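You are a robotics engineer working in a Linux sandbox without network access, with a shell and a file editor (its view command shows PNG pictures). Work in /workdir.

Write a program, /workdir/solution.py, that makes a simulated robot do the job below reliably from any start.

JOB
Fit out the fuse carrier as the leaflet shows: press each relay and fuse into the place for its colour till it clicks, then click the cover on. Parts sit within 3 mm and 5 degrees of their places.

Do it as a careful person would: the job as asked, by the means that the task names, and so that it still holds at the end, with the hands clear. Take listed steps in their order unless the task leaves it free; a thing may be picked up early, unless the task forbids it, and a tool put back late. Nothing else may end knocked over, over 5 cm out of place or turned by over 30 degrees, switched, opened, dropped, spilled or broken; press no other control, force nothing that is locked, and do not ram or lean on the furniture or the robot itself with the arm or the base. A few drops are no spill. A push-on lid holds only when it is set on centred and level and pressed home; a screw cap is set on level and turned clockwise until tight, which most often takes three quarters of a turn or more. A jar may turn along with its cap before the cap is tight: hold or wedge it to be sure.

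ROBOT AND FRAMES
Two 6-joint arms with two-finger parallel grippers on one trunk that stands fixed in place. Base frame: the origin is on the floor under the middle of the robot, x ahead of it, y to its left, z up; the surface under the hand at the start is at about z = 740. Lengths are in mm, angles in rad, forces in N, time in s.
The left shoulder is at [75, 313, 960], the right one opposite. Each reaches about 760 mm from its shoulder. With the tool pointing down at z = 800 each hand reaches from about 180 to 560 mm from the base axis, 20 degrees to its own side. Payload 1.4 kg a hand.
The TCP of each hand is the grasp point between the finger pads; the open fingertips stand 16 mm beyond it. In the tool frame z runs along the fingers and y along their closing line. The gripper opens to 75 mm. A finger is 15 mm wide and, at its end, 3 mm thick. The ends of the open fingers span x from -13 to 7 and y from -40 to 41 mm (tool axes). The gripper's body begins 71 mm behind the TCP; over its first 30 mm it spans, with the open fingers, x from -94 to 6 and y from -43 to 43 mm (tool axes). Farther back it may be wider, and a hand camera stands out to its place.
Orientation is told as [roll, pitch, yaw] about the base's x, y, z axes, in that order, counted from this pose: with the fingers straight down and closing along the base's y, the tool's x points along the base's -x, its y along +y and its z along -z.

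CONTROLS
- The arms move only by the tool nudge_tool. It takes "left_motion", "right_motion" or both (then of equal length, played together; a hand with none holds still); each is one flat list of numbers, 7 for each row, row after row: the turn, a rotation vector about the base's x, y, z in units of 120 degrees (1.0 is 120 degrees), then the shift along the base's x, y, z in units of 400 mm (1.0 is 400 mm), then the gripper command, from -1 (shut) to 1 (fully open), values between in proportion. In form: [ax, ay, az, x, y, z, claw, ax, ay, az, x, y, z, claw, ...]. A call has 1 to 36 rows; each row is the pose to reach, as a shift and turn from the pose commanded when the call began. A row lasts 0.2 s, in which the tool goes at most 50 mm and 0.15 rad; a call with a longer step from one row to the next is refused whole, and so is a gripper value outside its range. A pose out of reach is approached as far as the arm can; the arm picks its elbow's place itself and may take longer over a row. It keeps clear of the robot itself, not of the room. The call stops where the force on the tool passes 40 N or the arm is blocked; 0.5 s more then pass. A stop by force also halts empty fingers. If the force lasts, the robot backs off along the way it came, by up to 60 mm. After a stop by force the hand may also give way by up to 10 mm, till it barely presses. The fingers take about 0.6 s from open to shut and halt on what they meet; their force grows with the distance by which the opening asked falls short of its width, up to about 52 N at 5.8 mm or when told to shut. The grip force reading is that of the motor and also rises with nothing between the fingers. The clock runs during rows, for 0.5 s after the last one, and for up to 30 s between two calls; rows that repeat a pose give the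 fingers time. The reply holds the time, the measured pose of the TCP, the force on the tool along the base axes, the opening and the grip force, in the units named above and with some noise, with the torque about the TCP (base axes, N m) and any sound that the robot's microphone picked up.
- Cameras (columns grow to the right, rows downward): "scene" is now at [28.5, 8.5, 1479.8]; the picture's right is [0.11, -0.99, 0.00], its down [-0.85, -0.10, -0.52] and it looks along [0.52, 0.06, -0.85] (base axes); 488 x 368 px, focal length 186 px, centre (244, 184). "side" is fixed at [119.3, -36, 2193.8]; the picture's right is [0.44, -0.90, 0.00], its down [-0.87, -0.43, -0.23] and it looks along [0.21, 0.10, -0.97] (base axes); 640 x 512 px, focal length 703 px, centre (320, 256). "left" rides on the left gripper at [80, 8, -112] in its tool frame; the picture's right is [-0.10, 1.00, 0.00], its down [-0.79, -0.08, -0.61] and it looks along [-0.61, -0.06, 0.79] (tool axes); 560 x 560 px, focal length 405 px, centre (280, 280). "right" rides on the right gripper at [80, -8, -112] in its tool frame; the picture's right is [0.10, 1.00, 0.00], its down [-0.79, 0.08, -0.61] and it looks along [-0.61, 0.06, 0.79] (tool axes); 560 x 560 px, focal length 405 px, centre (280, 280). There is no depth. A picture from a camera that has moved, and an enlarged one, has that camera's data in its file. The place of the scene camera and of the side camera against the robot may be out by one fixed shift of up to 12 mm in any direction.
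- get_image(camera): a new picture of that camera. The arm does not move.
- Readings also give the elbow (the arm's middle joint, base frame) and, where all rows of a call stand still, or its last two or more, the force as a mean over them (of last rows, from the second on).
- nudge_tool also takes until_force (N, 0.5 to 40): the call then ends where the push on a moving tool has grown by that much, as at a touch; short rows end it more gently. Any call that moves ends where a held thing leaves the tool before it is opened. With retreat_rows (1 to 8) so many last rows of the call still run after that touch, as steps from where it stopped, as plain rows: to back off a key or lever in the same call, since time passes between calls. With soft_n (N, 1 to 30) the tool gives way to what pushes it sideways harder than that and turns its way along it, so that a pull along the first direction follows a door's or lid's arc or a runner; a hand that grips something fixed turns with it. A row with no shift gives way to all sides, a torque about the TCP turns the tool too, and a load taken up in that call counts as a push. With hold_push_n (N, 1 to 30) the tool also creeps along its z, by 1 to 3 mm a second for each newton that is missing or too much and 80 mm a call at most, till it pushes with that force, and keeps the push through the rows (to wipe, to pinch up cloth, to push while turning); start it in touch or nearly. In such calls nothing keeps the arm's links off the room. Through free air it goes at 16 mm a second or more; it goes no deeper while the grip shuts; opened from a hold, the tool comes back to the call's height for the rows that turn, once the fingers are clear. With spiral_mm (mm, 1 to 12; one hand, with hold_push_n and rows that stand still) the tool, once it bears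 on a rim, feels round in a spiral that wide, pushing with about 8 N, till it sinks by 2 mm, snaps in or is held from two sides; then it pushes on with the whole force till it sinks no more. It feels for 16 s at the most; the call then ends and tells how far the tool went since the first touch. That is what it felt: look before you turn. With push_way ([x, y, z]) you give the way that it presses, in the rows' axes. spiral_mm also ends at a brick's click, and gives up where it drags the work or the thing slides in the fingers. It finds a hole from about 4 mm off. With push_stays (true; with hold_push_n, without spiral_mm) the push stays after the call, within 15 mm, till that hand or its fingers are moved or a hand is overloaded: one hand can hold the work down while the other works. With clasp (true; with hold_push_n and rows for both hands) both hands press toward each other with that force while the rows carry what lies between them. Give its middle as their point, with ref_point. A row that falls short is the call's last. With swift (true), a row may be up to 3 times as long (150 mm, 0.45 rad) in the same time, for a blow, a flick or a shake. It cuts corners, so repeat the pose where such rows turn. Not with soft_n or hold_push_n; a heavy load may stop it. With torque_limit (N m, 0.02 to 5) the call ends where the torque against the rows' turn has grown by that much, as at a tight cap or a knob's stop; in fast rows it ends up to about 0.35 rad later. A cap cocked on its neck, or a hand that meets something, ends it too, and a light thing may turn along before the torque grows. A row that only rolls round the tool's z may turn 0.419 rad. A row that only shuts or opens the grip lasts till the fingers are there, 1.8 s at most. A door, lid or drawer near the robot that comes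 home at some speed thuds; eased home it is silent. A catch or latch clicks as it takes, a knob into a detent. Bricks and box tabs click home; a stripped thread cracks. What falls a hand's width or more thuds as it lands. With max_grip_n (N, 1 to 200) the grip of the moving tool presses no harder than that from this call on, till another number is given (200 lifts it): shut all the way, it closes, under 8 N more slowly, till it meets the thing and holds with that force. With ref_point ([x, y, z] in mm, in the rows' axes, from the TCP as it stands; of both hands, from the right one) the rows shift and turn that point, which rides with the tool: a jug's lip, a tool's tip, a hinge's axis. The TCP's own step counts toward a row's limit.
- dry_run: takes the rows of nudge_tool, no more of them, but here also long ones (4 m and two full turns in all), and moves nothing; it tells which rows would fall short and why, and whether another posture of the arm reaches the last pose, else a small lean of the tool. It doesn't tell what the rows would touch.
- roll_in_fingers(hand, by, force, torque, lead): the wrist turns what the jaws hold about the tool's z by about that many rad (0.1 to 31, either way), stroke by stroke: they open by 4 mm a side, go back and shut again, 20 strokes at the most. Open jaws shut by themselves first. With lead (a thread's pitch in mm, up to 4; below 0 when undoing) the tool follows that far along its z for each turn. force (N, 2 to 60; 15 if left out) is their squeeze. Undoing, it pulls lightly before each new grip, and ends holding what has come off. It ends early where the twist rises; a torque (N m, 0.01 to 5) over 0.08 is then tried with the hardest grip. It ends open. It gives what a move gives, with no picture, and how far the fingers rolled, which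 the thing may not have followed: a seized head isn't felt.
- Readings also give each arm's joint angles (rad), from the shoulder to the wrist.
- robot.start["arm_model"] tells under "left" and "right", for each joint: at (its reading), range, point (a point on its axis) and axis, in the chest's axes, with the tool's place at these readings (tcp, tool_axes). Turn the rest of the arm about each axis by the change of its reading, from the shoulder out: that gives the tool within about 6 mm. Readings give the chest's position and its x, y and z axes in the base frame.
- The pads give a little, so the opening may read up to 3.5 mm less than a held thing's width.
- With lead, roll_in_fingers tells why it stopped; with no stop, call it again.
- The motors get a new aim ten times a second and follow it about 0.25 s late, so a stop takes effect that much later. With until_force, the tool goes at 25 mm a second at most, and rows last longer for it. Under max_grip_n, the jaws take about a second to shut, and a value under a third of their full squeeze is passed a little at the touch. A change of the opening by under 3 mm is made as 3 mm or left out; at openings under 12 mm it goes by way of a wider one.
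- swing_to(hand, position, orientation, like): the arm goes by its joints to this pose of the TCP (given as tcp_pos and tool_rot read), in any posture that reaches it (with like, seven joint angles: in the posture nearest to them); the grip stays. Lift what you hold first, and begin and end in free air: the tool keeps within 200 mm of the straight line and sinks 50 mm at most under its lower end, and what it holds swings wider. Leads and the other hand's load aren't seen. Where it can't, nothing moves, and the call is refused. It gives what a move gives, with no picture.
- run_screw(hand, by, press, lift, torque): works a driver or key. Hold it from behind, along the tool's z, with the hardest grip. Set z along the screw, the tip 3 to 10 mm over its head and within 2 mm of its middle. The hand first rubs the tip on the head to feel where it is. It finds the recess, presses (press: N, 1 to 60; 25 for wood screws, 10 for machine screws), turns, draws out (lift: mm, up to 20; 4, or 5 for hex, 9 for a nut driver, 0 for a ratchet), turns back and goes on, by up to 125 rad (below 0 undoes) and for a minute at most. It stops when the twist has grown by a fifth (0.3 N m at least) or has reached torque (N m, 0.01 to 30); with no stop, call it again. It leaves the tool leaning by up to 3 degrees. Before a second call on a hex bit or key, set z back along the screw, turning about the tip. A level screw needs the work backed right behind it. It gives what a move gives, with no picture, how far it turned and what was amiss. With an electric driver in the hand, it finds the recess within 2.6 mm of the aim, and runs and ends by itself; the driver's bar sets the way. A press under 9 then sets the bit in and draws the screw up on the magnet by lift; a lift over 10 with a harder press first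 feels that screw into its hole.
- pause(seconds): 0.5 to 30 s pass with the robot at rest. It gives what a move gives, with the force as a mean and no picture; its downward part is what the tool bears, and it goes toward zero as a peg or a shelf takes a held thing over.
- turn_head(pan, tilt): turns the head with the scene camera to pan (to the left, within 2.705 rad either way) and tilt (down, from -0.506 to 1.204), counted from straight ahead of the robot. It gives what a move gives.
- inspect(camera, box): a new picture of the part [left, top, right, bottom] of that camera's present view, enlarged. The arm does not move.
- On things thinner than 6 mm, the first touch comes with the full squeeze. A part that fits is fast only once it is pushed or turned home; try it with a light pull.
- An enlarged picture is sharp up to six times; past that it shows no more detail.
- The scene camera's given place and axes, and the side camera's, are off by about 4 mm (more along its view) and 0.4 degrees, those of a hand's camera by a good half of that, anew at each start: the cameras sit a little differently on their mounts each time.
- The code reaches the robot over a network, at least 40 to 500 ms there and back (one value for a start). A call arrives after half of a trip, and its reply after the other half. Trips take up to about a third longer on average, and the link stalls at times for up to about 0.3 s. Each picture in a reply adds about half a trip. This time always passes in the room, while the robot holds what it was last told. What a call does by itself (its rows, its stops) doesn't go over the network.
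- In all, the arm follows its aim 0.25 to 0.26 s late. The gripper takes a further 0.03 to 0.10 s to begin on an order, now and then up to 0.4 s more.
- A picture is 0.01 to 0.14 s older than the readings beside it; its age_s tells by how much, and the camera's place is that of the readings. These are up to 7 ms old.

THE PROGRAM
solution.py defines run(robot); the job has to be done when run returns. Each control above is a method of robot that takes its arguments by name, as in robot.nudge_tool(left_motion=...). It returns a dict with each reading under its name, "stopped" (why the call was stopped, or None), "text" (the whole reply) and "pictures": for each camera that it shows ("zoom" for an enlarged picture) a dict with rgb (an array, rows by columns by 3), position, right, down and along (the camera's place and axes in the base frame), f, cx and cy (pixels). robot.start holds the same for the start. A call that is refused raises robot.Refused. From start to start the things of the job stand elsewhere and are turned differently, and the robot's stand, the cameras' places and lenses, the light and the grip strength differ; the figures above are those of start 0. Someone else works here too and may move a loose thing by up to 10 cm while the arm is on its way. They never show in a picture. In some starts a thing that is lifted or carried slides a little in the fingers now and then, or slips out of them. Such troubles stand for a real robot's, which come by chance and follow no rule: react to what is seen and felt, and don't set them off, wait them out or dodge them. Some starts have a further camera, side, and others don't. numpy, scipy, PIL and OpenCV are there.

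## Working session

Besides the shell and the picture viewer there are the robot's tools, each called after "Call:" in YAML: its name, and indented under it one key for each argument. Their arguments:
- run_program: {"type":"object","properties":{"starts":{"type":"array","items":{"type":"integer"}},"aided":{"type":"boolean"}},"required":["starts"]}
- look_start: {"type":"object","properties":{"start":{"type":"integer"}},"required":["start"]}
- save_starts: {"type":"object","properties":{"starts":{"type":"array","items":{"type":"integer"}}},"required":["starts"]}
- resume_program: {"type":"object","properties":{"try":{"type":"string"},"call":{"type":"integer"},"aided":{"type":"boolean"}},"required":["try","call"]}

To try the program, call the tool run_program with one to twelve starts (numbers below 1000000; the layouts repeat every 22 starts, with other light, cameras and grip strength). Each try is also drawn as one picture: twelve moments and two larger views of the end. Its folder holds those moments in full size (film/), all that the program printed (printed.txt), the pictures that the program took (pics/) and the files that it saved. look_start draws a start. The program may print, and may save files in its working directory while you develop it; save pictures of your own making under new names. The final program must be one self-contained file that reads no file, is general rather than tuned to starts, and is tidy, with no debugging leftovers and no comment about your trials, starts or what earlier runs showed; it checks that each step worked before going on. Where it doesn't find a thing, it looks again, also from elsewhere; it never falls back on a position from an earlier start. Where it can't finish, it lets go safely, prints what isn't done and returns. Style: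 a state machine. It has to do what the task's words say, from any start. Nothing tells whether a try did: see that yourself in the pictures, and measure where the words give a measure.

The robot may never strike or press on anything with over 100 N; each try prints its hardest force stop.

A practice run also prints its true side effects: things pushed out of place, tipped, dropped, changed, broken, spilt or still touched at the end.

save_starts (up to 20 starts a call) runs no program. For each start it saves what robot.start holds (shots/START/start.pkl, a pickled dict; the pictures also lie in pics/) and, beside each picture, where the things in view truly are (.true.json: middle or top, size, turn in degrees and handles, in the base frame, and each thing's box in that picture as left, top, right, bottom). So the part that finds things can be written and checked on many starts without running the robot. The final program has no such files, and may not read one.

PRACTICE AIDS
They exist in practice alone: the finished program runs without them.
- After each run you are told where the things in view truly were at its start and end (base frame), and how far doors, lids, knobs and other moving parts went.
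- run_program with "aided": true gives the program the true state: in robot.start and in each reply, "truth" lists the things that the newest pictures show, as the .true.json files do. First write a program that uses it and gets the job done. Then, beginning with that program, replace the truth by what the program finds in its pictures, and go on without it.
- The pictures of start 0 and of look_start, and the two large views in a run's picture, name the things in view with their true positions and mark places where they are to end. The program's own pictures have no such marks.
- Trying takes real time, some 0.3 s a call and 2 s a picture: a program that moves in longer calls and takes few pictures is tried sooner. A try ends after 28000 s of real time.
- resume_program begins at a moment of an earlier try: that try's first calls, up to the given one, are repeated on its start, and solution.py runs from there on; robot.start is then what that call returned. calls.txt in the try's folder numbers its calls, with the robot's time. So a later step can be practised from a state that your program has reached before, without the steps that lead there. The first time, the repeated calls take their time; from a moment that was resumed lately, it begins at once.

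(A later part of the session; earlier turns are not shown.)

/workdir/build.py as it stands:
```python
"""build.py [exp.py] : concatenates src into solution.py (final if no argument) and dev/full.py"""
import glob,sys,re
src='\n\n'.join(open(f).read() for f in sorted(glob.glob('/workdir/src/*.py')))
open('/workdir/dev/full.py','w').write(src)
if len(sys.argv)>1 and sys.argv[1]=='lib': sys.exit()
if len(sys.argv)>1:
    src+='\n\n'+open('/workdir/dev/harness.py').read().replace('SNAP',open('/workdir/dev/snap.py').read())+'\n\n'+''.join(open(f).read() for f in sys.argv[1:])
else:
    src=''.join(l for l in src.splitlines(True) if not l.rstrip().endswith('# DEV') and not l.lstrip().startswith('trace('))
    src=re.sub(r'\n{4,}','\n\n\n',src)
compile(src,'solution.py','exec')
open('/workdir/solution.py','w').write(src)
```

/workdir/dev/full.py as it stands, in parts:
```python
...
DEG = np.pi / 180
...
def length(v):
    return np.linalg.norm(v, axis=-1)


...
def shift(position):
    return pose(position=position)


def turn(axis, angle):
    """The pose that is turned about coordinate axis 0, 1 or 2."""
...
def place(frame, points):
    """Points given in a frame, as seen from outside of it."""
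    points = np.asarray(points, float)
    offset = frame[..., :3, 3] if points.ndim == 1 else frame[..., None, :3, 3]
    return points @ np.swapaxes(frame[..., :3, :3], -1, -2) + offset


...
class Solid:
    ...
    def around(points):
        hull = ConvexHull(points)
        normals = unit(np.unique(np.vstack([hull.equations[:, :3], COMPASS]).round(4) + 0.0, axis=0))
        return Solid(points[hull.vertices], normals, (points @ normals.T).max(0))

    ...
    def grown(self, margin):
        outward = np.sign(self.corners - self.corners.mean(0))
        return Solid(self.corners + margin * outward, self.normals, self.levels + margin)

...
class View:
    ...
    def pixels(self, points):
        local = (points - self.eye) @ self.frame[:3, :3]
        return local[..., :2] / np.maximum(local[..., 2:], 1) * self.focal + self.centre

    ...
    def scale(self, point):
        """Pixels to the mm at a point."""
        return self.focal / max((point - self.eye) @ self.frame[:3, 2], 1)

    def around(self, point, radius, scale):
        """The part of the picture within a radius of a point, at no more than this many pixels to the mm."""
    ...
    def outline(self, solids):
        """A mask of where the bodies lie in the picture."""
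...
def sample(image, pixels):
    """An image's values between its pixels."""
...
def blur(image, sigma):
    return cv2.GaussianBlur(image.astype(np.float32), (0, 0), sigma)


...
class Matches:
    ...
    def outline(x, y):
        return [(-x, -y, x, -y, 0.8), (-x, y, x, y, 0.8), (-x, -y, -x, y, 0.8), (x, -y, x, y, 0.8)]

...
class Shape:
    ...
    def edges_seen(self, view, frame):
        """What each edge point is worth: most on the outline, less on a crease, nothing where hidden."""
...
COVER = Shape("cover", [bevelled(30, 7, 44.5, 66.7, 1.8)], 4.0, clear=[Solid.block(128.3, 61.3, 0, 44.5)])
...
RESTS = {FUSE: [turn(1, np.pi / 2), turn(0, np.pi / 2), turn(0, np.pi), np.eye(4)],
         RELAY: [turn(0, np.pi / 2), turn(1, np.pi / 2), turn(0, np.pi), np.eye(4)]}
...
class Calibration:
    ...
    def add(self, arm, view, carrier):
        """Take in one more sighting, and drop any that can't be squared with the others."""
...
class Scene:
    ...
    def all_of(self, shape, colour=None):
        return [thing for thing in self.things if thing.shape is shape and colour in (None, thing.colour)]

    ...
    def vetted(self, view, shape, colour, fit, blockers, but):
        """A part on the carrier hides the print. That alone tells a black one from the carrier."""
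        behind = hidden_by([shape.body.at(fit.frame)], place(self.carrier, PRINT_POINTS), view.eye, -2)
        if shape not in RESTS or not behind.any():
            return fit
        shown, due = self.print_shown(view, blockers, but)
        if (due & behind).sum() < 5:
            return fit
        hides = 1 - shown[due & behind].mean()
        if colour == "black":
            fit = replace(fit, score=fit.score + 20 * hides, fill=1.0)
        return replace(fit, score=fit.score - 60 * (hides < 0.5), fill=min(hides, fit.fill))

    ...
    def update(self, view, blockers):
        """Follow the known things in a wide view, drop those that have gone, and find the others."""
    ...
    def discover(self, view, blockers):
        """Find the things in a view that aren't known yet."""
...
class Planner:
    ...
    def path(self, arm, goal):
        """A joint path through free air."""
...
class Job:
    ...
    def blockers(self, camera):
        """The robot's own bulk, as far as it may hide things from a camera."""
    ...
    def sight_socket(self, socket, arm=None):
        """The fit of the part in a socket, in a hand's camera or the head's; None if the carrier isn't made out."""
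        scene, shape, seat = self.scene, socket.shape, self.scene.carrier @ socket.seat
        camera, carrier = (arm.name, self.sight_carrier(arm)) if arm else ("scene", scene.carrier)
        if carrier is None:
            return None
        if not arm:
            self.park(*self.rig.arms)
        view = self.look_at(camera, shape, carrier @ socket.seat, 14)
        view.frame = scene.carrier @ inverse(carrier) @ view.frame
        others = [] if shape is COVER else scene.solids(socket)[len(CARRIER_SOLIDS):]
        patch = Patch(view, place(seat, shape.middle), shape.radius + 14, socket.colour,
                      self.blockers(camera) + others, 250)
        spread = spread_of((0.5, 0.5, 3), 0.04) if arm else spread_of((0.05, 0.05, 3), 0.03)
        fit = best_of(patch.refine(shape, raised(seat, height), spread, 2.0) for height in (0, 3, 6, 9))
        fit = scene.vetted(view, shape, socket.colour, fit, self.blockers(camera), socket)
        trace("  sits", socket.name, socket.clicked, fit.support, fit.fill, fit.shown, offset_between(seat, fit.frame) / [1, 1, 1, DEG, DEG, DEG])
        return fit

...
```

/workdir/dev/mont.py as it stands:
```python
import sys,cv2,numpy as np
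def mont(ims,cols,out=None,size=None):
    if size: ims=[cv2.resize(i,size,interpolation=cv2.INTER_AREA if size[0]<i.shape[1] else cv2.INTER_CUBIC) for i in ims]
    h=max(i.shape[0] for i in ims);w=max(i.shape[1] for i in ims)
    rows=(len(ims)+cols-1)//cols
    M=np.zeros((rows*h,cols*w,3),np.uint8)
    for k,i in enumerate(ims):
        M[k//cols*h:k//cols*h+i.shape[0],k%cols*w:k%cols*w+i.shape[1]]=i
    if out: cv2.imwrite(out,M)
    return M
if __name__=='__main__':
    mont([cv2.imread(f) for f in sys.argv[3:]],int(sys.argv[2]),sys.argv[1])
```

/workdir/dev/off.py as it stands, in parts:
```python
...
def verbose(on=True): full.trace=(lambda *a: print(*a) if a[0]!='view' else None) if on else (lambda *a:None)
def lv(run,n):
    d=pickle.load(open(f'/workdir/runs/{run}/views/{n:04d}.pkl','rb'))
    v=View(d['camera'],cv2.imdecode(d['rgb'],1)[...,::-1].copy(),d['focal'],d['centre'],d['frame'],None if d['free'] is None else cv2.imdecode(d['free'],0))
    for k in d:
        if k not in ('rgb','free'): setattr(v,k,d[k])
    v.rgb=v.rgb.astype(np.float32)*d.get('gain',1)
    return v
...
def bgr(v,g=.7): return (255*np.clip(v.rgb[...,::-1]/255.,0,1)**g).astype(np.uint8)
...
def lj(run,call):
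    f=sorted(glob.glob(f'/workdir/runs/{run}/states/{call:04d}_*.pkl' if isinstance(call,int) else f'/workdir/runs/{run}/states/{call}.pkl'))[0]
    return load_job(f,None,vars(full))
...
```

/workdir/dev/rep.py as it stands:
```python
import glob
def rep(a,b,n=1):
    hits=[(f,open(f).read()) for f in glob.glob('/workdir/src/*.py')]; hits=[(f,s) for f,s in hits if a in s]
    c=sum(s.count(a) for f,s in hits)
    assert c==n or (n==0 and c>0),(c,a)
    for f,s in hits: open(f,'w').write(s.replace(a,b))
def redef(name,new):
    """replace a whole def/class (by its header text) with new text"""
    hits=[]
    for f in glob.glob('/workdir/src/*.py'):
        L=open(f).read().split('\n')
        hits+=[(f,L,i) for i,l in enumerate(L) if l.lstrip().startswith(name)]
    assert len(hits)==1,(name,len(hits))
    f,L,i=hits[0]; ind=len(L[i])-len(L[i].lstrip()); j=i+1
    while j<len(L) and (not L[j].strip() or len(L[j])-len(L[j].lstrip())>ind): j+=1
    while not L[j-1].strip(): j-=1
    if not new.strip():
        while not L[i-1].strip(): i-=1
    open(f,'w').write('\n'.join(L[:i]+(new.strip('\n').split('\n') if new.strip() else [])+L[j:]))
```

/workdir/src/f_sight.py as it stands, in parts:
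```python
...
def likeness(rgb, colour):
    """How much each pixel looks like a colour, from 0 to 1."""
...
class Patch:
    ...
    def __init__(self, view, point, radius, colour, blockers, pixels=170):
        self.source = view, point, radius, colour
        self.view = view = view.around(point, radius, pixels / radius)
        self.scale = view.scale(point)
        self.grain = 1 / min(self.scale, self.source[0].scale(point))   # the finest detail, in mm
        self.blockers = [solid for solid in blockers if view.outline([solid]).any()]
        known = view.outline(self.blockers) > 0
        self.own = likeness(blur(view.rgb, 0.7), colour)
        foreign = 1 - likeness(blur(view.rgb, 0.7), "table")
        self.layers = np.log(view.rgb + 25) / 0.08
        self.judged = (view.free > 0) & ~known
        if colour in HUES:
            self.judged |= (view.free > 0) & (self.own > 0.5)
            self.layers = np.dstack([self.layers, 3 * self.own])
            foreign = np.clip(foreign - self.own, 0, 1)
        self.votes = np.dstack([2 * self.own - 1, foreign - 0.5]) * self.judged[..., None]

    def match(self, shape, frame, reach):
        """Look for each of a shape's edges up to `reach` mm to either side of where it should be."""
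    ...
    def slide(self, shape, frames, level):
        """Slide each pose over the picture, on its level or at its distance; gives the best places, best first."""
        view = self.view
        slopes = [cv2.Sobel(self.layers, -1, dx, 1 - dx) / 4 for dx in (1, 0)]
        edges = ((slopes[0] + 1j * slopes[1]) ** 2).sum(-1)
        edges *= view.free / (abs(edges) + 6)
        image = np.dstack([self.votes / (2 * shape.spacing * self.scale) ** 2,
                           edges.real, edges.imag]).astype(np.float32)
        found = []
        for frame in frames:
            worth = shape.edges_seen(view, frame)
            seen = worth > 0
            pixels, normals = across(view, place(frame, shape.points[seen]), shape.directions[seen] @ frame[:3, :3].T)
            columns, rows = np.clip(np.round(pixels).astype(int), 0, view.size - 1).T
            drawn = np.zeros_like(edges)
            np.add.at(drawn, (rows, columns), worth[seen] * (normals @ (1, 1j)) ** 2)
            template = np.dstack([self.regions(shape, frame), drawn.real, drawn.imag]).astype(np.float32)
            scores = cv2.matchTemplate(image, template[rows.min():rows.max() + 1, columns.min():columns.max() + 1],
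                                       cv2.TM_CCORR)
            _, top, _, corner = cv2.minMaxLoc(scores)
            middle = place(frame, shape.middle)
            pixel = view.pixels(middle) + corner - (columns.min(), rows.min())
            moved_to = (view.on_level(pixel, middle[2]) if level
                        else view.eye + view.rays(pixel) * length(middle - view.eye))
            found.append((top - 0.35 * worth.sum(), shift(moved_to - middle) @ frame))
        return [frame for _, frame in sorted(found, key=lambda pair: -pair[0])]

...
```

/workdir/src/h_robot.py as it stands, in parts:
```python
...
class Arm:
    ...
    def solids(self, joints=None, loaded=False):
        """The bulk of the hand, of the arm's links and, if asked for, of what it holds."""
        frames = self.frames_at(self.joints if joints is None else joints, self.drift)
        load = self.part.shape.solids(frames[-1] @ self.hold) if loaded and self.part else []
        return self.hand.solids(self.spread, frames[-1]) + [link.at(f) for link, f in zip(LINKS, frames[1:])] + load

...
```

```bash
cd /workdir && awk '{c=substr($1,2)+0} c>=1091 && c<=1600' runs/043_start110/log.txt | grep -E "cover" | grep -v STATE | cut -c1-200 | head -50; ls runs/043_start110/states | awk -F_ '$1>1080 && $1<1200'; python build.py lib
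```

```text
c1091 v242 1399s   sits cover False 0.31 0.67 1.00 [-0. -0. -2.57 -0.15 0.03 -0.03]
c1104 v244 1404s gone cover dark [318. 12. 795.99] 0.28 0.48 1.00
c1104 v244 1404s   no cover dark [463.98 142.75 795.77] 27.43 0.62 0.45 0.48
c1104 v244 1404s   no cover dark [ 144.22 -378.26 795.99] -16.08 0.50 0.45 0.18
c1104 v244 1405s   no cover dark [ 107.17 -459.24 795.99] -20.96 0.01 0.45 0.09
c1104 v244 1405s   no cover dark [479. 9.86 795.99] -101.35 0.30 0.04 0.83
c1110 v246 1439s   no cover dark [296.12 14.64 795.99] 63.61 0.60 0.45 0.20
c1110 v246 1439s   no cover dark [296.42 14.62 795.99] 70.58 0.59 0.45 0.20
c1110 v246 1439s   no cover dark [288.61 146.44 795.99] 52.37 0.70 0.21 0.22
c1153 v257 1494s   no cover dark [221.89 -43.75 795.99] 2.47 0.04 0.45 0.11
c1177 v263 1520s SETBACK no dark cover is to be seen
c1180 v264 1524s   sits cover False 0.32 0.67 1.00 [ 0. -0. -2.57 -0.24 0. -0.08]
c1193 v266 1529s   no cover dark [464.07 142.72 795.8 ] 27.78 0.62 0.45 0.48
c1193 v266 1529s   no cover dark [ 118.73 -387.26 795.99] -4.57 0.01 0.45 0.04
c1193 v266 1530s   no cover dark [479.42 8.18 795.99] -104.16 0.29 0.04 0.81
c1199 v268 1560s   no cover dark [313.11 -0.72 795.99] 38.26 0.31 0.45 0.18
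c1202 v269 1563s   no cover dark [233.09 55.59 795.99] 46.29 0.50 0.45 0.34
c1205 v270 1565s   no cover dark [ 42.55 95.67 795.99] 15.57 0.87 0.45 0.06
c1215 v272 1577s   no cover dark [321.93 39.96 795.99] 3.41 0.58 0.45 0.02
c1235 v277 1602s   no cover dark [ 87.82 280.75 795.99] 19.49 0.90 0.45 0.11
c1267 v285 1636s SETBACK no dark cover is to be seen
c1270 v286 1638s   sits cover False 0.32 0.67 1.00 [ 0. -0. -2.57 -0.31 -0.02 -0.13]
c1283 v288 1643s   no cover dark [464.03 142.73 795.75] 28.89 0.63 0.45 0.48
c1283 v288 1643s   no cover dark [ 143.24 -373.75 795.99] -15.17 0.51 0.45 0.18
c1283 v288 1644s   no cover dark [479.22 9.54 795.99] -102.79 0.30 0.04 0.83
c1289 v290 1681s   no cover dark [287.79 -8.95 795.99] 21.96 0.50 0.45 0.13
c1289 v290 1682s   no cover dark [252.59 161.61 795.99] 39.67 0.63 0.45 0.11
c1305 v294 1702s   no cover dark [207.07 23.63 795.99] 0.00 0.00 0.45 0.00
c1321 v298 1719s   no cover dark [ 97.2 264.81 795.99] -12.47 0.24 0.45 0.21
c1332 v301 1729s   no cover dark [ 78.61 -124.49 795.99] 17.62 0.76 0.45 0.08
c1356 v307 1757s SETBACK no dark cover is to be seen
c1359 v308 1759s   sits cover False 0.32 0.67 1.00 [-0. -0. -2.53 -0.48 -0.05 -0.23]
c1372 v310 1764s   no cover dark [463.92 142.7 795.73] 28.14 0.62 0.45 0.48
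c1372 v310 1765s   no cover dark [ 140.34 -360.91 795.99] -10.64 0.53 0.45 0.16
c1372 v310 1765s   no cover dark [478.98 9.72 795.99] -102.72 0.30 0.04 0.83
c1384 v314 1803s   no cover dark [176.6 23.73 795.99] 0.76 0.18 0.45 0.02
c1402 v318 1828s   no cover dark [ 80.71 -511.35 795.99] 39.54 0.06 0.08 0.33
c1405 v319 1831s   no cover dark [ 121.67 -290.06 795.99] 49.99 0.75 0.45 0.24
c1405 v319 1831s   no cover dark [ 112.27 -253.78 795.99] 49.41 0.74 0.45 0.24
c1410 v320 1836s   no cover dark [243.88 -11.99 795.99] 2.62 0.15 0.07 0.31
c1410 v320 1837s   no cover dark [325.27 13.67 795.99] 116.63 0.68 0.42 0.50
c1421 v323 1847s   no cover dark [ 58.32 -49.26 795.99] 24.02 0.91 0.45 0.10
c1445 v329 1870s SETBACK no dark cover is to be seen
c1448 v330 1873s   sits cover False 0.31 0.67 1.00 [ 0. -0. -2.58 -0.09 0.07 0.01]
c1461 v332 1877s   no cover dark [464.03 142.71 795.82] 28.91 0.63 0.45 0.48
c1461 v332 1878s   no cover dark [ 139.54 -357.85 795.99] -9.75 0.53 0.45 0.16
c1461 v332 1878s   no cover dark [462.81 -16.59 795.99] -105.27 0.29 0.02 0.92
c1461 v332 1878s   no cover dark [ 106.72 -456.5 795.99] -19.80 0.01 0.45 0.09
c1467 v334 1905s   no cover dark [476.98 129.31 794.81] 47.18 0.71 0.45 0.66
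c1467 v334 1906s   no cover dark [218.04 51.9 795.99] 50.35 0.61 0.12 0.19
1081_DECIDE.pkl
1082_PUT_DOWN.pkl
1088_CHECK.pkl
1091_CHOOSE.pkl
1104_SEARCH.pkl
1177_CHECK.pkl
1177_RECOVER.pkl
1180_CHOOSE.pkl
1193_SEARCH.pkl
```

```bash
cd /workdir/dev && cat > /tmp/a.py <<'E'
from off import *
v=lv('043_start110',244); job=lj('043_start110','1091_CHOOSE'); sc=job.scene
fr=shift((326,11,740.4))@turn(2,106*DEG)
c=place(fr,COVER.middle); p=v.pixels(c); print(p, v.scale(c))
w=v.around(c,200,2.0)
sm=blur(w.rgb,1)
a=bgr(w,1.0); b=cv2.cvtColor((255*likeness(sm,'dark')).astype(np.uint8),cv2.COLOR_GRAY2BGR); d=cv2.cvtColor((255*likeness(sm,'black')).astype(np.uint8),cv2.COLOR_GRAY2BGR)
sc.things=[t for t in sc.things if t.shape is not COVER]
k=w.outline([s.grown(2) for s in sc.solids()]+job.blockers('scene'))
b[...,2]=np.maximum(b[...,2],k*120)
cv2.imwrite('/tmp/a.png',np.hstack([a,b]))
for z in (66.7,):
  for x in (-20,0,20): print(sample(v.rgb,v.pixels(place(fr,np.array([[x,0,z]])))))
print([(t.shape.name,t.middle) for t in sc.things])
E
python /tmp/a.py 2>&1 || PYTHONPATH=. python /tmp/a.py
```

```text
Traceback (most recent call last):
  File "/tmp/a.py", line 1, in <module>
    from off import *
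ModuleNotFoundError: No module named 'off'Traceback (most recent call last):
  File "/tmp/a.py", line 1, in <module>
    from off import *
  File "/workdir/dev/off.py", line 2, in <module>
    import full
  File "/workdir/dev/full.py", line 16, in <module>
    import cv2
ModuleNotFoundError: No module named 'cv2'
```

View /tmp/a.png

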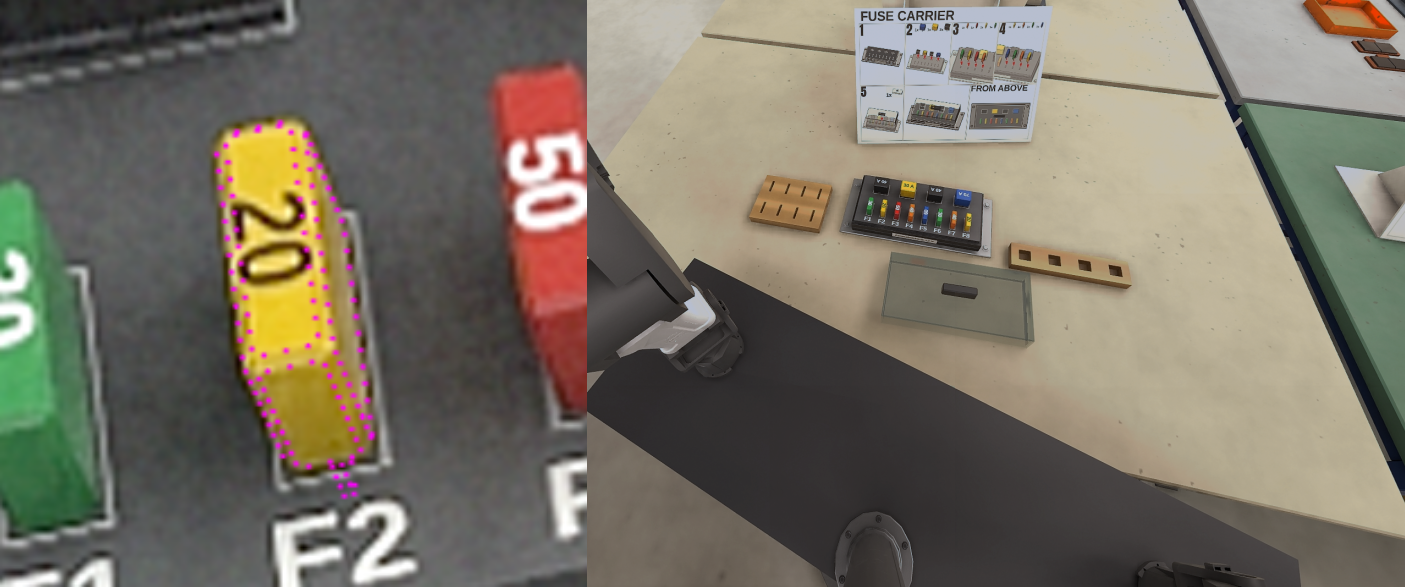

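```bash
cd /workdir/dev && cp /tmp/a.py z1.py && python z1.py
```

```text
[678.64 531.42] 1.039828936702643
[[72.48 68.01 66.77]]
[[70.   65.05 65.  ]]
[[69.26 64.85 64.3 ]]
[('leaflet', array([762.34, 198.12, 870.55])), ('fuse rack', array([379.03, 399.11, 750.39])), ('relay rack', array([ 488.88, -160.9 ,  750.39]))]
```

View /tmp/a.png

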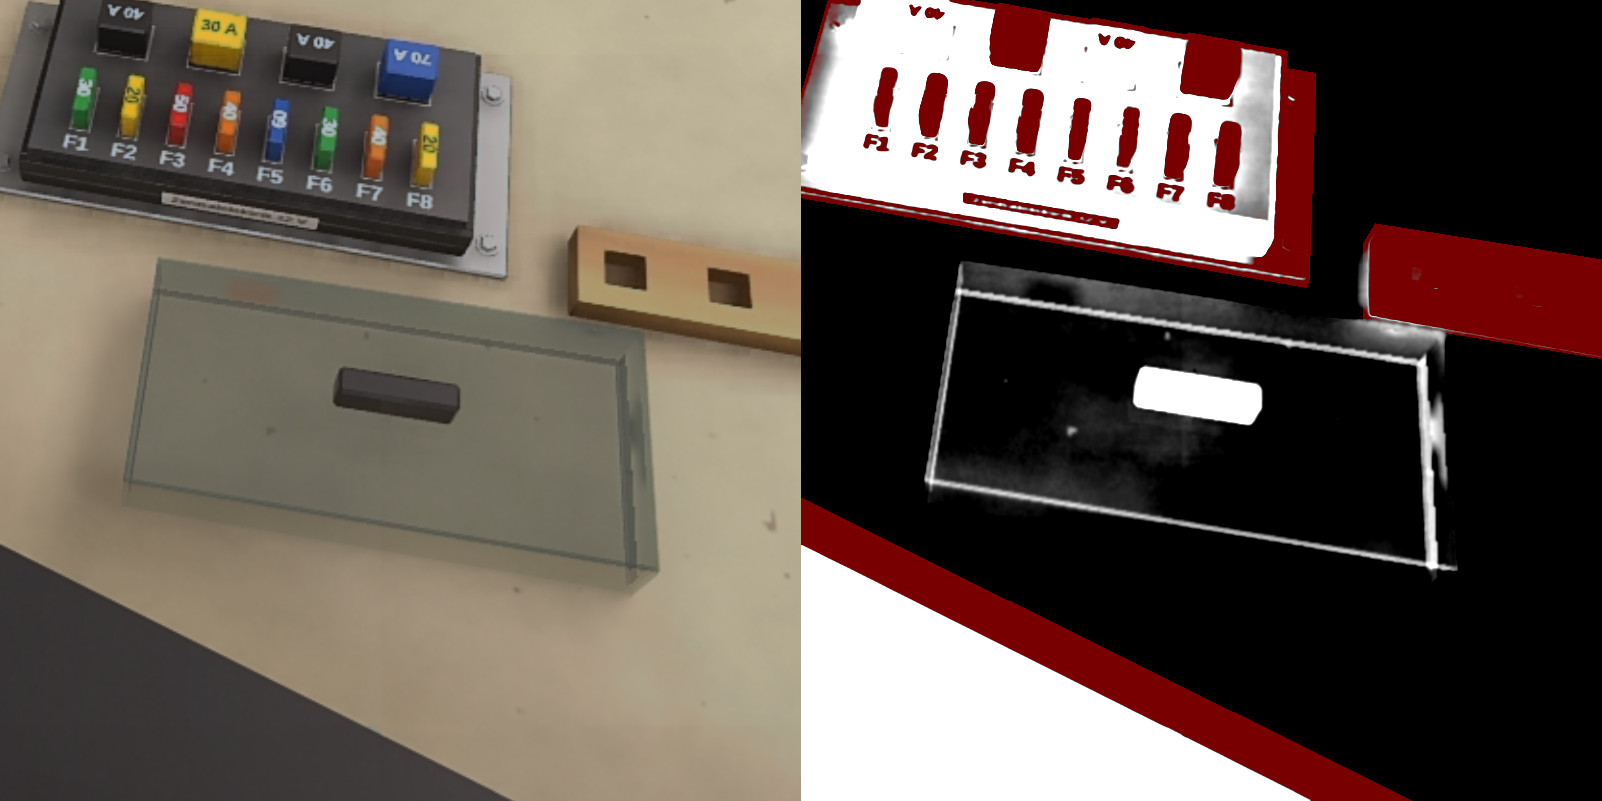

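```bash
cd /workdir/dev && cat > z2.py <<'E'
from rep import *
rep('''            _, top, _, corner = cv2.minMaxLoc(scores)
            middle = place(frame, shape.middle)
            pixel = view.pixels(middle) + corner - (columns.min(), rows.min())
''','''            start = int(columns.min()), int(rows.min())
            _, top, _, corner = cv2.minMaxLoc(scores, cv2.circle(np.zeros(scores.shape, np.uint8), start, reach, 1, -1))
            middle = place(frame, shape.middle)
            pixel = view.pixels(middle) + corner - start
''')
rep('''        found = []
        for frame in frames:
            worth = shape.edges_seen(view, frame)
''','''        found, reach = [], int((40 + 0.3 * length(shape.high - shape.low)) * self.scale)
        for frame in frames:
            worth = shape.edges_seen(view, frame)
''')
rep('''        fit = scene.vetted(view, shape, socket.colour, fit, self.blockers(camera), socket)
''','''        if socket.colour == "black":
            fit = scene.vetted(view, shape, socket.colour, fit, self.blockers(camera), socket)
''')
rep('''        if (due & behind).sum() < 5:
''','''        if (due & behind).sum() < (5 if colour == "black" else 12):
''')
E
python z2.py && cd .. && python build.py lib && cd dev && cat > z1.py <<'E'
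from off import *
verbose()
for n,s in ((244,'1091_CHOOSE'),(266,'1180_CHOOSE')):
    v=lv('043_start110',n); job=lj('043_start110',s); sc=job.scene
    j2=lj('043_start110','1104_SEARCH')
    sc.overview=v; sc.dismissed.clear()
    sc.update(v,j2.blockers('scene'))
E
python z1.py; cat x4.py; ls
```

```text
gone cover dark [318.    12.   795.99] 0.2793940637792359 0.4799568909410358 1.0
  no cover dark [327.37  14.24 795.99] -50.550149899031396 0.7090091528363229 0.9597134248844675 1.0
  no cover dark [ 148.92 -397.15  795.99] -25.885084425006443 0.44856810808792447 0.45 0.23623369413243533
  no cover dark [ 163.94 -464.37  795.99] -39.57696635615018 0.7340604043834088 0.45 0.2688579100988655
  no cover dark [408.84 -83.52 795.99] -190.35819077680884 0.1267383436916293 0.35120946906797623 1.0
  no fuse orange [ 501.89 -237.2   772.46] -3.056498605335453 0.3891012284573476 0.42913656832781694 1.0
  no fuse orange [456.8  -76.15 777.42] -2.9194955302690957 0.43081733357734353 0.3483469648242107 1.0
  no fuse orange [ 483.57 -182.33  779.27] 0.14342745337672502 0.42289799631950853 0.40992292420621995 1.0000000000000002
  no fuse orange [ 470.25 -129.73  778.63] -0.7163088706842515 0.4560093768855454 0.3577775537632072 1.0
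  no fuse orange [ 470.95 -129.87  777.49] -0.7754829683787019 0.46035211552649563 0.35821635635044524 0.9999999999999998
  no fuse orange [ 469.97 -130.21  779.42] -0.8583378249301186 0.46306299264758616 0.3512859125511129 1.0
  no relay black [341.25  28.65 767.27] 24.931577892316486 0.41188043170313693 0.666187106316748 1.0
  no relay black [ 182.23 -441.41  755.39] 0.0 0.0 0.45 0.0
  no relay black [ 189.55 -500.82  766.69] -12.309901776027747 0.007874272924646588 0.21318814663430835 0.24220091475414246
  no relay black [367.82 -98.49 755.39] -74.20151127038807 0.1982039293050833 0.0855319682005733 0.9999999999999999
  no relay black [ 173.17 -384.47  755.39] 0.0 0.0 0.45 0.0
  no relay black [455.7  -71.89 765.11] 2.8142042000988283 0.42409466531594747 0.45 0.8993192593502735
  no cover dark [327.37  14.2  795.99] -50.93081690348188 0.7106568357036116 0.9595265088100113 1.0000000000000002
  no cover dark [ 149.37 -399.07  795.99] -27.386539038925395 0.44439897990154714 0.45 0.23181227496144113
  no cover dark [407.23 -82.43 795.99] -194.84231760862264 0.11858417646648574 0.33018969969472806 1.0
  no fuse orange [ 483.51 -182.31  779.26] 1.4063534173594727 0.4207555868265924 0.43299511153069636 1.0
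  no fuse orange [ 501.16 -235.22  773.03] -2.0860069024678847 0.32027651077343 0.5318066643102299 1.0
  no fuse orange [459.16 -76.65 773.26] -3.135013735379504 0.4101284859532951 0.3731958121238032 1.0
  no fuse orange [456.6  -77.34 778.57] -4.022625776421098 0.4150277792725377 0.35136037639119955 1.0000000000000002
  no fuse orange [ 470.15 -129.75  778.7 ] -2.8719916001664227 0.4658837097269357 0.3129374835267008 1.0
  no relay black [341.18  28.84 767.28] 25.231274721627855 0.4164031445069494 0.6660719820389498 1.0
  no relay black [ 182.39 -433.02  755.39] 0.0 0.0 0.45 0.0
  no relay black [368.25 -94.18 755.39] -72.73161083432433 0.17617206661187595 0.07054154621195936 1.0
  no relay black [ 173.18 -383.35  755.39] 0.0 0.0 0.45000000000000007 0.0
  no relay black [449.13 -65.48 766.69] 7.126162404438554 0.4594824692987783 0.45 0.9911745463966438
  no relay black [ 182.57 -499.15  766.69] -1.3422477847391796 0.0038119145226032003 0.45 0.03151687305133333
  no relay black [ 200.35 -499.66  766.69] -54.873989373288595 0.01077141985859348 0.03455137300182533 0.4392622618738436
"""rediscover everything in the first survey after the leaflet and compare with the truth"""
from off import *
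import os
seen=set()
for d in sorted(glob.glob('/workdir/runs/02[4-9]*')+glob.glob('/workdir/runs/03*'))[::-1][int(sys.argv[1])::2]:
    run=os.path.basename(d); st=d.split('start')[1]
    L=[l.split() for l in open(d+'/log.txt') if 'STATE APPROACH' in l or 'STATE SEARCH' in l]
    if st in seen or not L or L[0][5]!='K1': continue
    w=L[0]; v=lv(run,int(w[1][1:])); job=lj(run,f'{int(w[0][1:]):04d}_{w[4]}'); sc=job.scene; seen.add(st)
    sc.things=[t for t in sc.things if t.shape not in RESTS]; sc.dismissed=[]; t=time.time(); sc.discover(v,job.blockers('scene')); sc.update(v,job.blockers('scene'))
    T=[x for x in v.truth if ('fuse' in x['name'] or 'relay' in x['name']) and not any(k in x['name'] for k in ('rack','carrier','cover'))]
    out=[]; used=set()
    for th in sc.things:
        if th.shape in RESTS:
            x=min(T,key=lambda x:length(np.array(x['centre'])-th.middle)); e=length(np.array(x['centre'])-th.middle); used.add(x['name'])
            if e>25 or th.shape.name not in x['name']: out.append((th.colour,th.shape.name,x['name'],round(e),round(th.support,2)))
    print(st,len(T),'%.0fs'%(time.time()-t),out,'missed',[x['name'] for x in T if x['name'] not in used],flush=True)
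__pycache__
car0.py
dims.py
e1.py
e2.py
e3.py
e31.py
e32.py
e33.py
e34.py
e35.py
e36.py
e37.py
e38.py
e39.py
e4.py
e5.py
e6.py
fit5.pkl
fit5b.pkl
full.py
full_024.py
full_025.py
full_026.py
full_028.py
full_old.py
harness.py
inject.py
lg
lib0.py
lint.py
mid.py
mont.py
mv.py
none.py
off.py
only.py
plot.py
rep.py
res.py
s
short.py
show.py
sm
snap.py
t1.py
t2.py
t3.py
t4.py
t5.py
t6.py
t7.py
t8.py
t_cal.py
t_cal2.py
t_cal3.py
t_cal4.py
t_cal5.py
t_cal6.py
t_cal7.py
t_cov.py
t_hold.py
t_lag.py
t_lag2.py
t_lag3.py
t_plan.py
t_survey.py
tr.py
truth.py
u1.py
u2.py
u3.py
u4.py
u5.py
u6.py
u7.py
u8.py
u9.py
u9b.py
w1.py
w2.py
w3.py
w4.py
w5.py
w6.py
w7.py
w8.py
w9.py
x1.py
x10.py
x2.py
x3.py
x4.py
x5.py
x6.py
x7.py
x8.py
x9.py
y1.py
y2.py
y3.py
y4.py
y5.py
y6.py
y7.py
y8.py
z1.py
z2.py
```

```bash
cd /workdir/dev && cat > z2.py <<'E'
from rep import *
rep('''            foreign = np.clip(foreign - self.own, 0, 1)
''','''            foreign = np.clip(foreign - self.own, 0, 1)
        if colour == "dark":   # round the cover's handle, the table may show through
            foreign = np.maximum(foreign, 0.5)
''')
E
python z2.py && cd .. && python build.py lib && cd dev && python z1.py | grep cover; cat > z3.py <<'E'
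"""rediscover everything, also the big things, in the first survey after the leaflet and compare with the truth"""
from off import *
import os
seen=set(); R=[]
for d in sorted(glob.glob('/workdir/runs/02[4-9]*')+glob.glob('/workdir/runs/0[34]*'))[::-1]:
    run=os.path.basename(d); st=d.split('start')[1]
    if not os.path.exists(d+'/log.txt'): continue
    L=[l.split() for l in open(d+'/log.txt') if 'STATE APPROACH' in l or 'STATE SEARCH' in l]
    if st in seen or not L or L[0][5]!='K1': continue
    seen.add(st); R.append((run,st,L[0]))
for run,st,w in R[int(sys.argv[1])::2]:
    v=lv(run,int(w[1][1:])); job=lj(run,f'{int(w[0][1:]):04d}_{w[4]}'); sc=job.scene
    old=[t for t in sc.things if t.shape not in RESTS]
    sc.overview=v; sc.things=[]; sc.dismissed=[]; t=time.time(); sc.discover(v,job.blockers('scene')); sc.update(v,job.blockers('scene'))
    T=[x for x in v.truth if ('fuse' in x['name'] or 'relay' in x['name']) and not any(k in x['name'] for k in ('rack','carrier','cover'))]
    out=[]; used=set()
    for th in sc.things:
        if th.shape in RESTS:
            x=min(T,key=lambda x:length(np.array(x['centre'])-th.middle)); e=length(np.array(x['centre'])-th.middle); used.add(id(x))
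            if e>25 or th.shape.name not in x['name']: out.append((th.colour,th.shape.name,x['name'],round(e),round(th.support,2)))
    big=[(o.shape.name,[(round(length(t.middle-o.middle)),round(float(t.support),2)) for t in sc.all_of(o.shape)]) for o in old]
    print(st,len(T),'%.0fs'%(time.time()-t),out,'missed',[x['name'] for x in T if id(x) not in used],[b for b in big if not b[1] or b[1][0][0]>4 or b[0]=='cover'],flush=True)
E
(python z3.py 0 > /tmp/z0.txt 2>&1 &  python z3.py 1 > /tmp/z1.txt 2>&1; wait); cat /tmp/z0.txt /tmp/z1.txt
```

```text
gone cover dark [318.    12.   795.99] 0.2793940637792359 0.4799568909410358 1.0
  found cover dark [327.37  14.24 795.99] 120.97664805600192 0.7090091528363229 0.9597134248844675 1.0
  found cover dark [327.37  14.2  795.99] 121.49596628697434 0.7110770752361665 0.9595265088100113 1.0
287 12 10s [] missed [] [('cover', [(0, 0.75)])]
208 12 14s [] missed [] [('cover', [(0, 0.81)])]
34 12 12s [] missed [] [('cover', [(0, 0.78)])]
29 12 12s [] missed [] [('cover', [(0, 0.75)])]
24 12 9s [] missed [] [('cover', [(0, 0.59)])]
8 12 13s [] missed [] [('cover', [(0, 0.74)])]
31 12 8s [] missed [] [('cover', [(0, 0.57)])]
36 12 17s [] missed [] [('cover', [(31, 0.76)])]
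25 12 14s [] missed [] [('cover', [(0, 0.66)])]
2 12 9s [] missed [] [('cover', [(0, 0.66)])]
19 12 9s [] missed [] [('cover', [(1, 0.73)])]
17 12 15s [] missed [] [('cover', [(0, 0.75)])]
15 12 12s [] missed [] [('cover', [(0, 0.78)])]
4 12 12s [] missed [] [('cover', [(0, 0.74)])]
12 12 12s [] missed [] [('cover', [(0, 0.75)])]
Traceback (most recent call last):
  File "/workdir/dev/z3.py", line 12, in <module>
    v=lv(run,int(w[1][1:])); job=lj(run,f'{int(w[0][1:]):04d}_{w[4]}'); sc=job.scene
  File "/workdir/dev/off.py", line 8, in lv
    d=pickle.load(open(f'/workdir/runs/{run}/views/{n:04d}.pkl','rb'))
                  ~~~~^^^^^^^^^^^^^^^^^^^^^^^^^^^^^^^^^^^^^^^^^^^^^^^
FileNotFoundError: [Errno 2] No such file or directory: '/workdir/runs/026_start3/views/0033.pkl'
242 12 13s [] missed [] [('cover', [(0, 0.78)])]
110 12 18s [] missed [] [('cover', [(0, 0.72)])]
32 12 16s [] missed [] [('cover', [(0, 0.82)])]
22 12 11s [('blue', 'fuse', 'relay', 25, np.float64(0.62))] missed [] [('cover', [(0, 0.7)])]
23 12 14s [('blue', 'fuse', 'relay', 14, np.float64(0.7))] missed [] [('cover', [(0, 0.73)])]
5 12 14s [('yellow', 'relay', 'blade fuse', 31, np.float64(0.72))] missed [] [('cover', [(0, 0.7)])]
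27 12 15s [('yellow', 'relay', 'blade fuse', 32, np.float64(0.71))] missed [] [('cover', [(0, 0.72)])]
28 12 10s [('blue', 'fuse', 'relay', 11, np.float64(0.64))] missed [] [('cover', [(0, 0.72)])]
21 12 10s [] missed [] [('cover', [(0, 0.78)])]
20 12 12s [] missed [] [('cover', [(0, 0.74)])]
18 12 11s [] missed [] [('cover', [(0, 0.79)])]
16 12 17s [] missed [] [('cover', [(1, 0.8)])]
7 12 13s [] missed [] [('cover', [(0, 0.79)])]
13 12 12s [] missed [] [('cover', [(0, 0.79)])]
11 12 16s [('blue', 'fuse', 'relay', 27, np.float64(0.67))] missed [] [('cover', [(0, 0.74)])]
Traceback (most recent call last):
  File "/workdir/dev/z3.py", line 12, in <module>
    v=lv(run,int(w[1][1:])); job=lj(run,f'{int(w[0][1:]):04d}_{w[4]}'); sc=job.scene
  File "/workdir/dev/off.py", line 8, in lv
    d=pickle.load(open(f'/workdir/runs/{run}/views/{n:04d}.pkl','rb'))
                  ~~~~^^^^^^^^^^^^^^^^^^^^^^^^^^^^^^^^^^^^^^^^^^^^^^^
FileNotFoundError: [Errno 2] No such file or directory: '/workdir/runs/026_start1/views/0033.pkl'
```

```bash
cd /workdir/dev && cat > z4.py <<'E'
from off import *
import os
d=sorted(glob.glob('/workdir/runs/0*_start36'))[-1]; run=os.path.basename(d); print(run)
w=[l.split() for l in open(d+'/log.txt') if 'STATE APPROACH' in l or 'STATE SEARCH' in l][0]
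v=lv(run,int(w[1][1:])); job=lj(run,f'{int(w[0][1:]):04d}_{w[4]}'); sc=job.scene
print([(t.middle,t.support) for t in sc.all_of(COVER)],[(x['centre'],x['yaw']) for x in v.truth if 'cover' in x['name']])
sc.overview=v; sc.things=[]; sc.dismissed=[]; sc.discover(v,job.blockers('scene'))
print([(t.middle,t.support) for t in sc.all_of(COVER)])
E
python z4.py; grep -h "cover" ../runs/0*_start36/log.txt | grep -v STATE| head -8 | cut -c1-200; df -h /workdir | tail -1
```

```text
030_start36
[(array([ 484.77, -428.5 ,  796.13]), np.float64(0.49710705981070313))] [([489.0, -456.0, 773.0], -98.0)]
[(array([ 480.24, -459.4 ,  796.13]), np.float64(0.761305674532578))]
c24 v5 14s   found cover dark [ 493.92 -429.23 795.6 ] 159.80 0.50 0.44 0.98
c193 v48 271s gone cover dark [ 484.77 -428.5 796.13] 0.11 0.04 0.94
c193 v48 272s   found cover dark [ 488.08 -539.33 796.13] 327.79 0.78 0.79 1.00
c1043 v223 1286s   head sees cover 0.74 0.67 [ 0.81 -0.45 -0.39 -0.33 -1.12 -0.15] [-0.16 -0.38 14.12 0.01 -0. -0. ]
c1052 v224 1301s   sits cover True 0.82 0.98 1.00 [-0.03 -0.02 -0.92 -0.07 -0.44 0.13]
/dev/vda        252G   13G   69G  16% /
```

```bash
cd /workdir && python build.py && python dev/lint.py; wc solution.py; grep -n -E "trace|DEV|truth|open\(" solution.py | head; cp solution.py /tmp/final_044.py
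```

```text
unused: []
attrs never read: set()
2606 lines; [(120, 0), (125, 0), (130, 0), (135, 0), (140, 0)]
[]
  2605  15658 134647 solution.py
```

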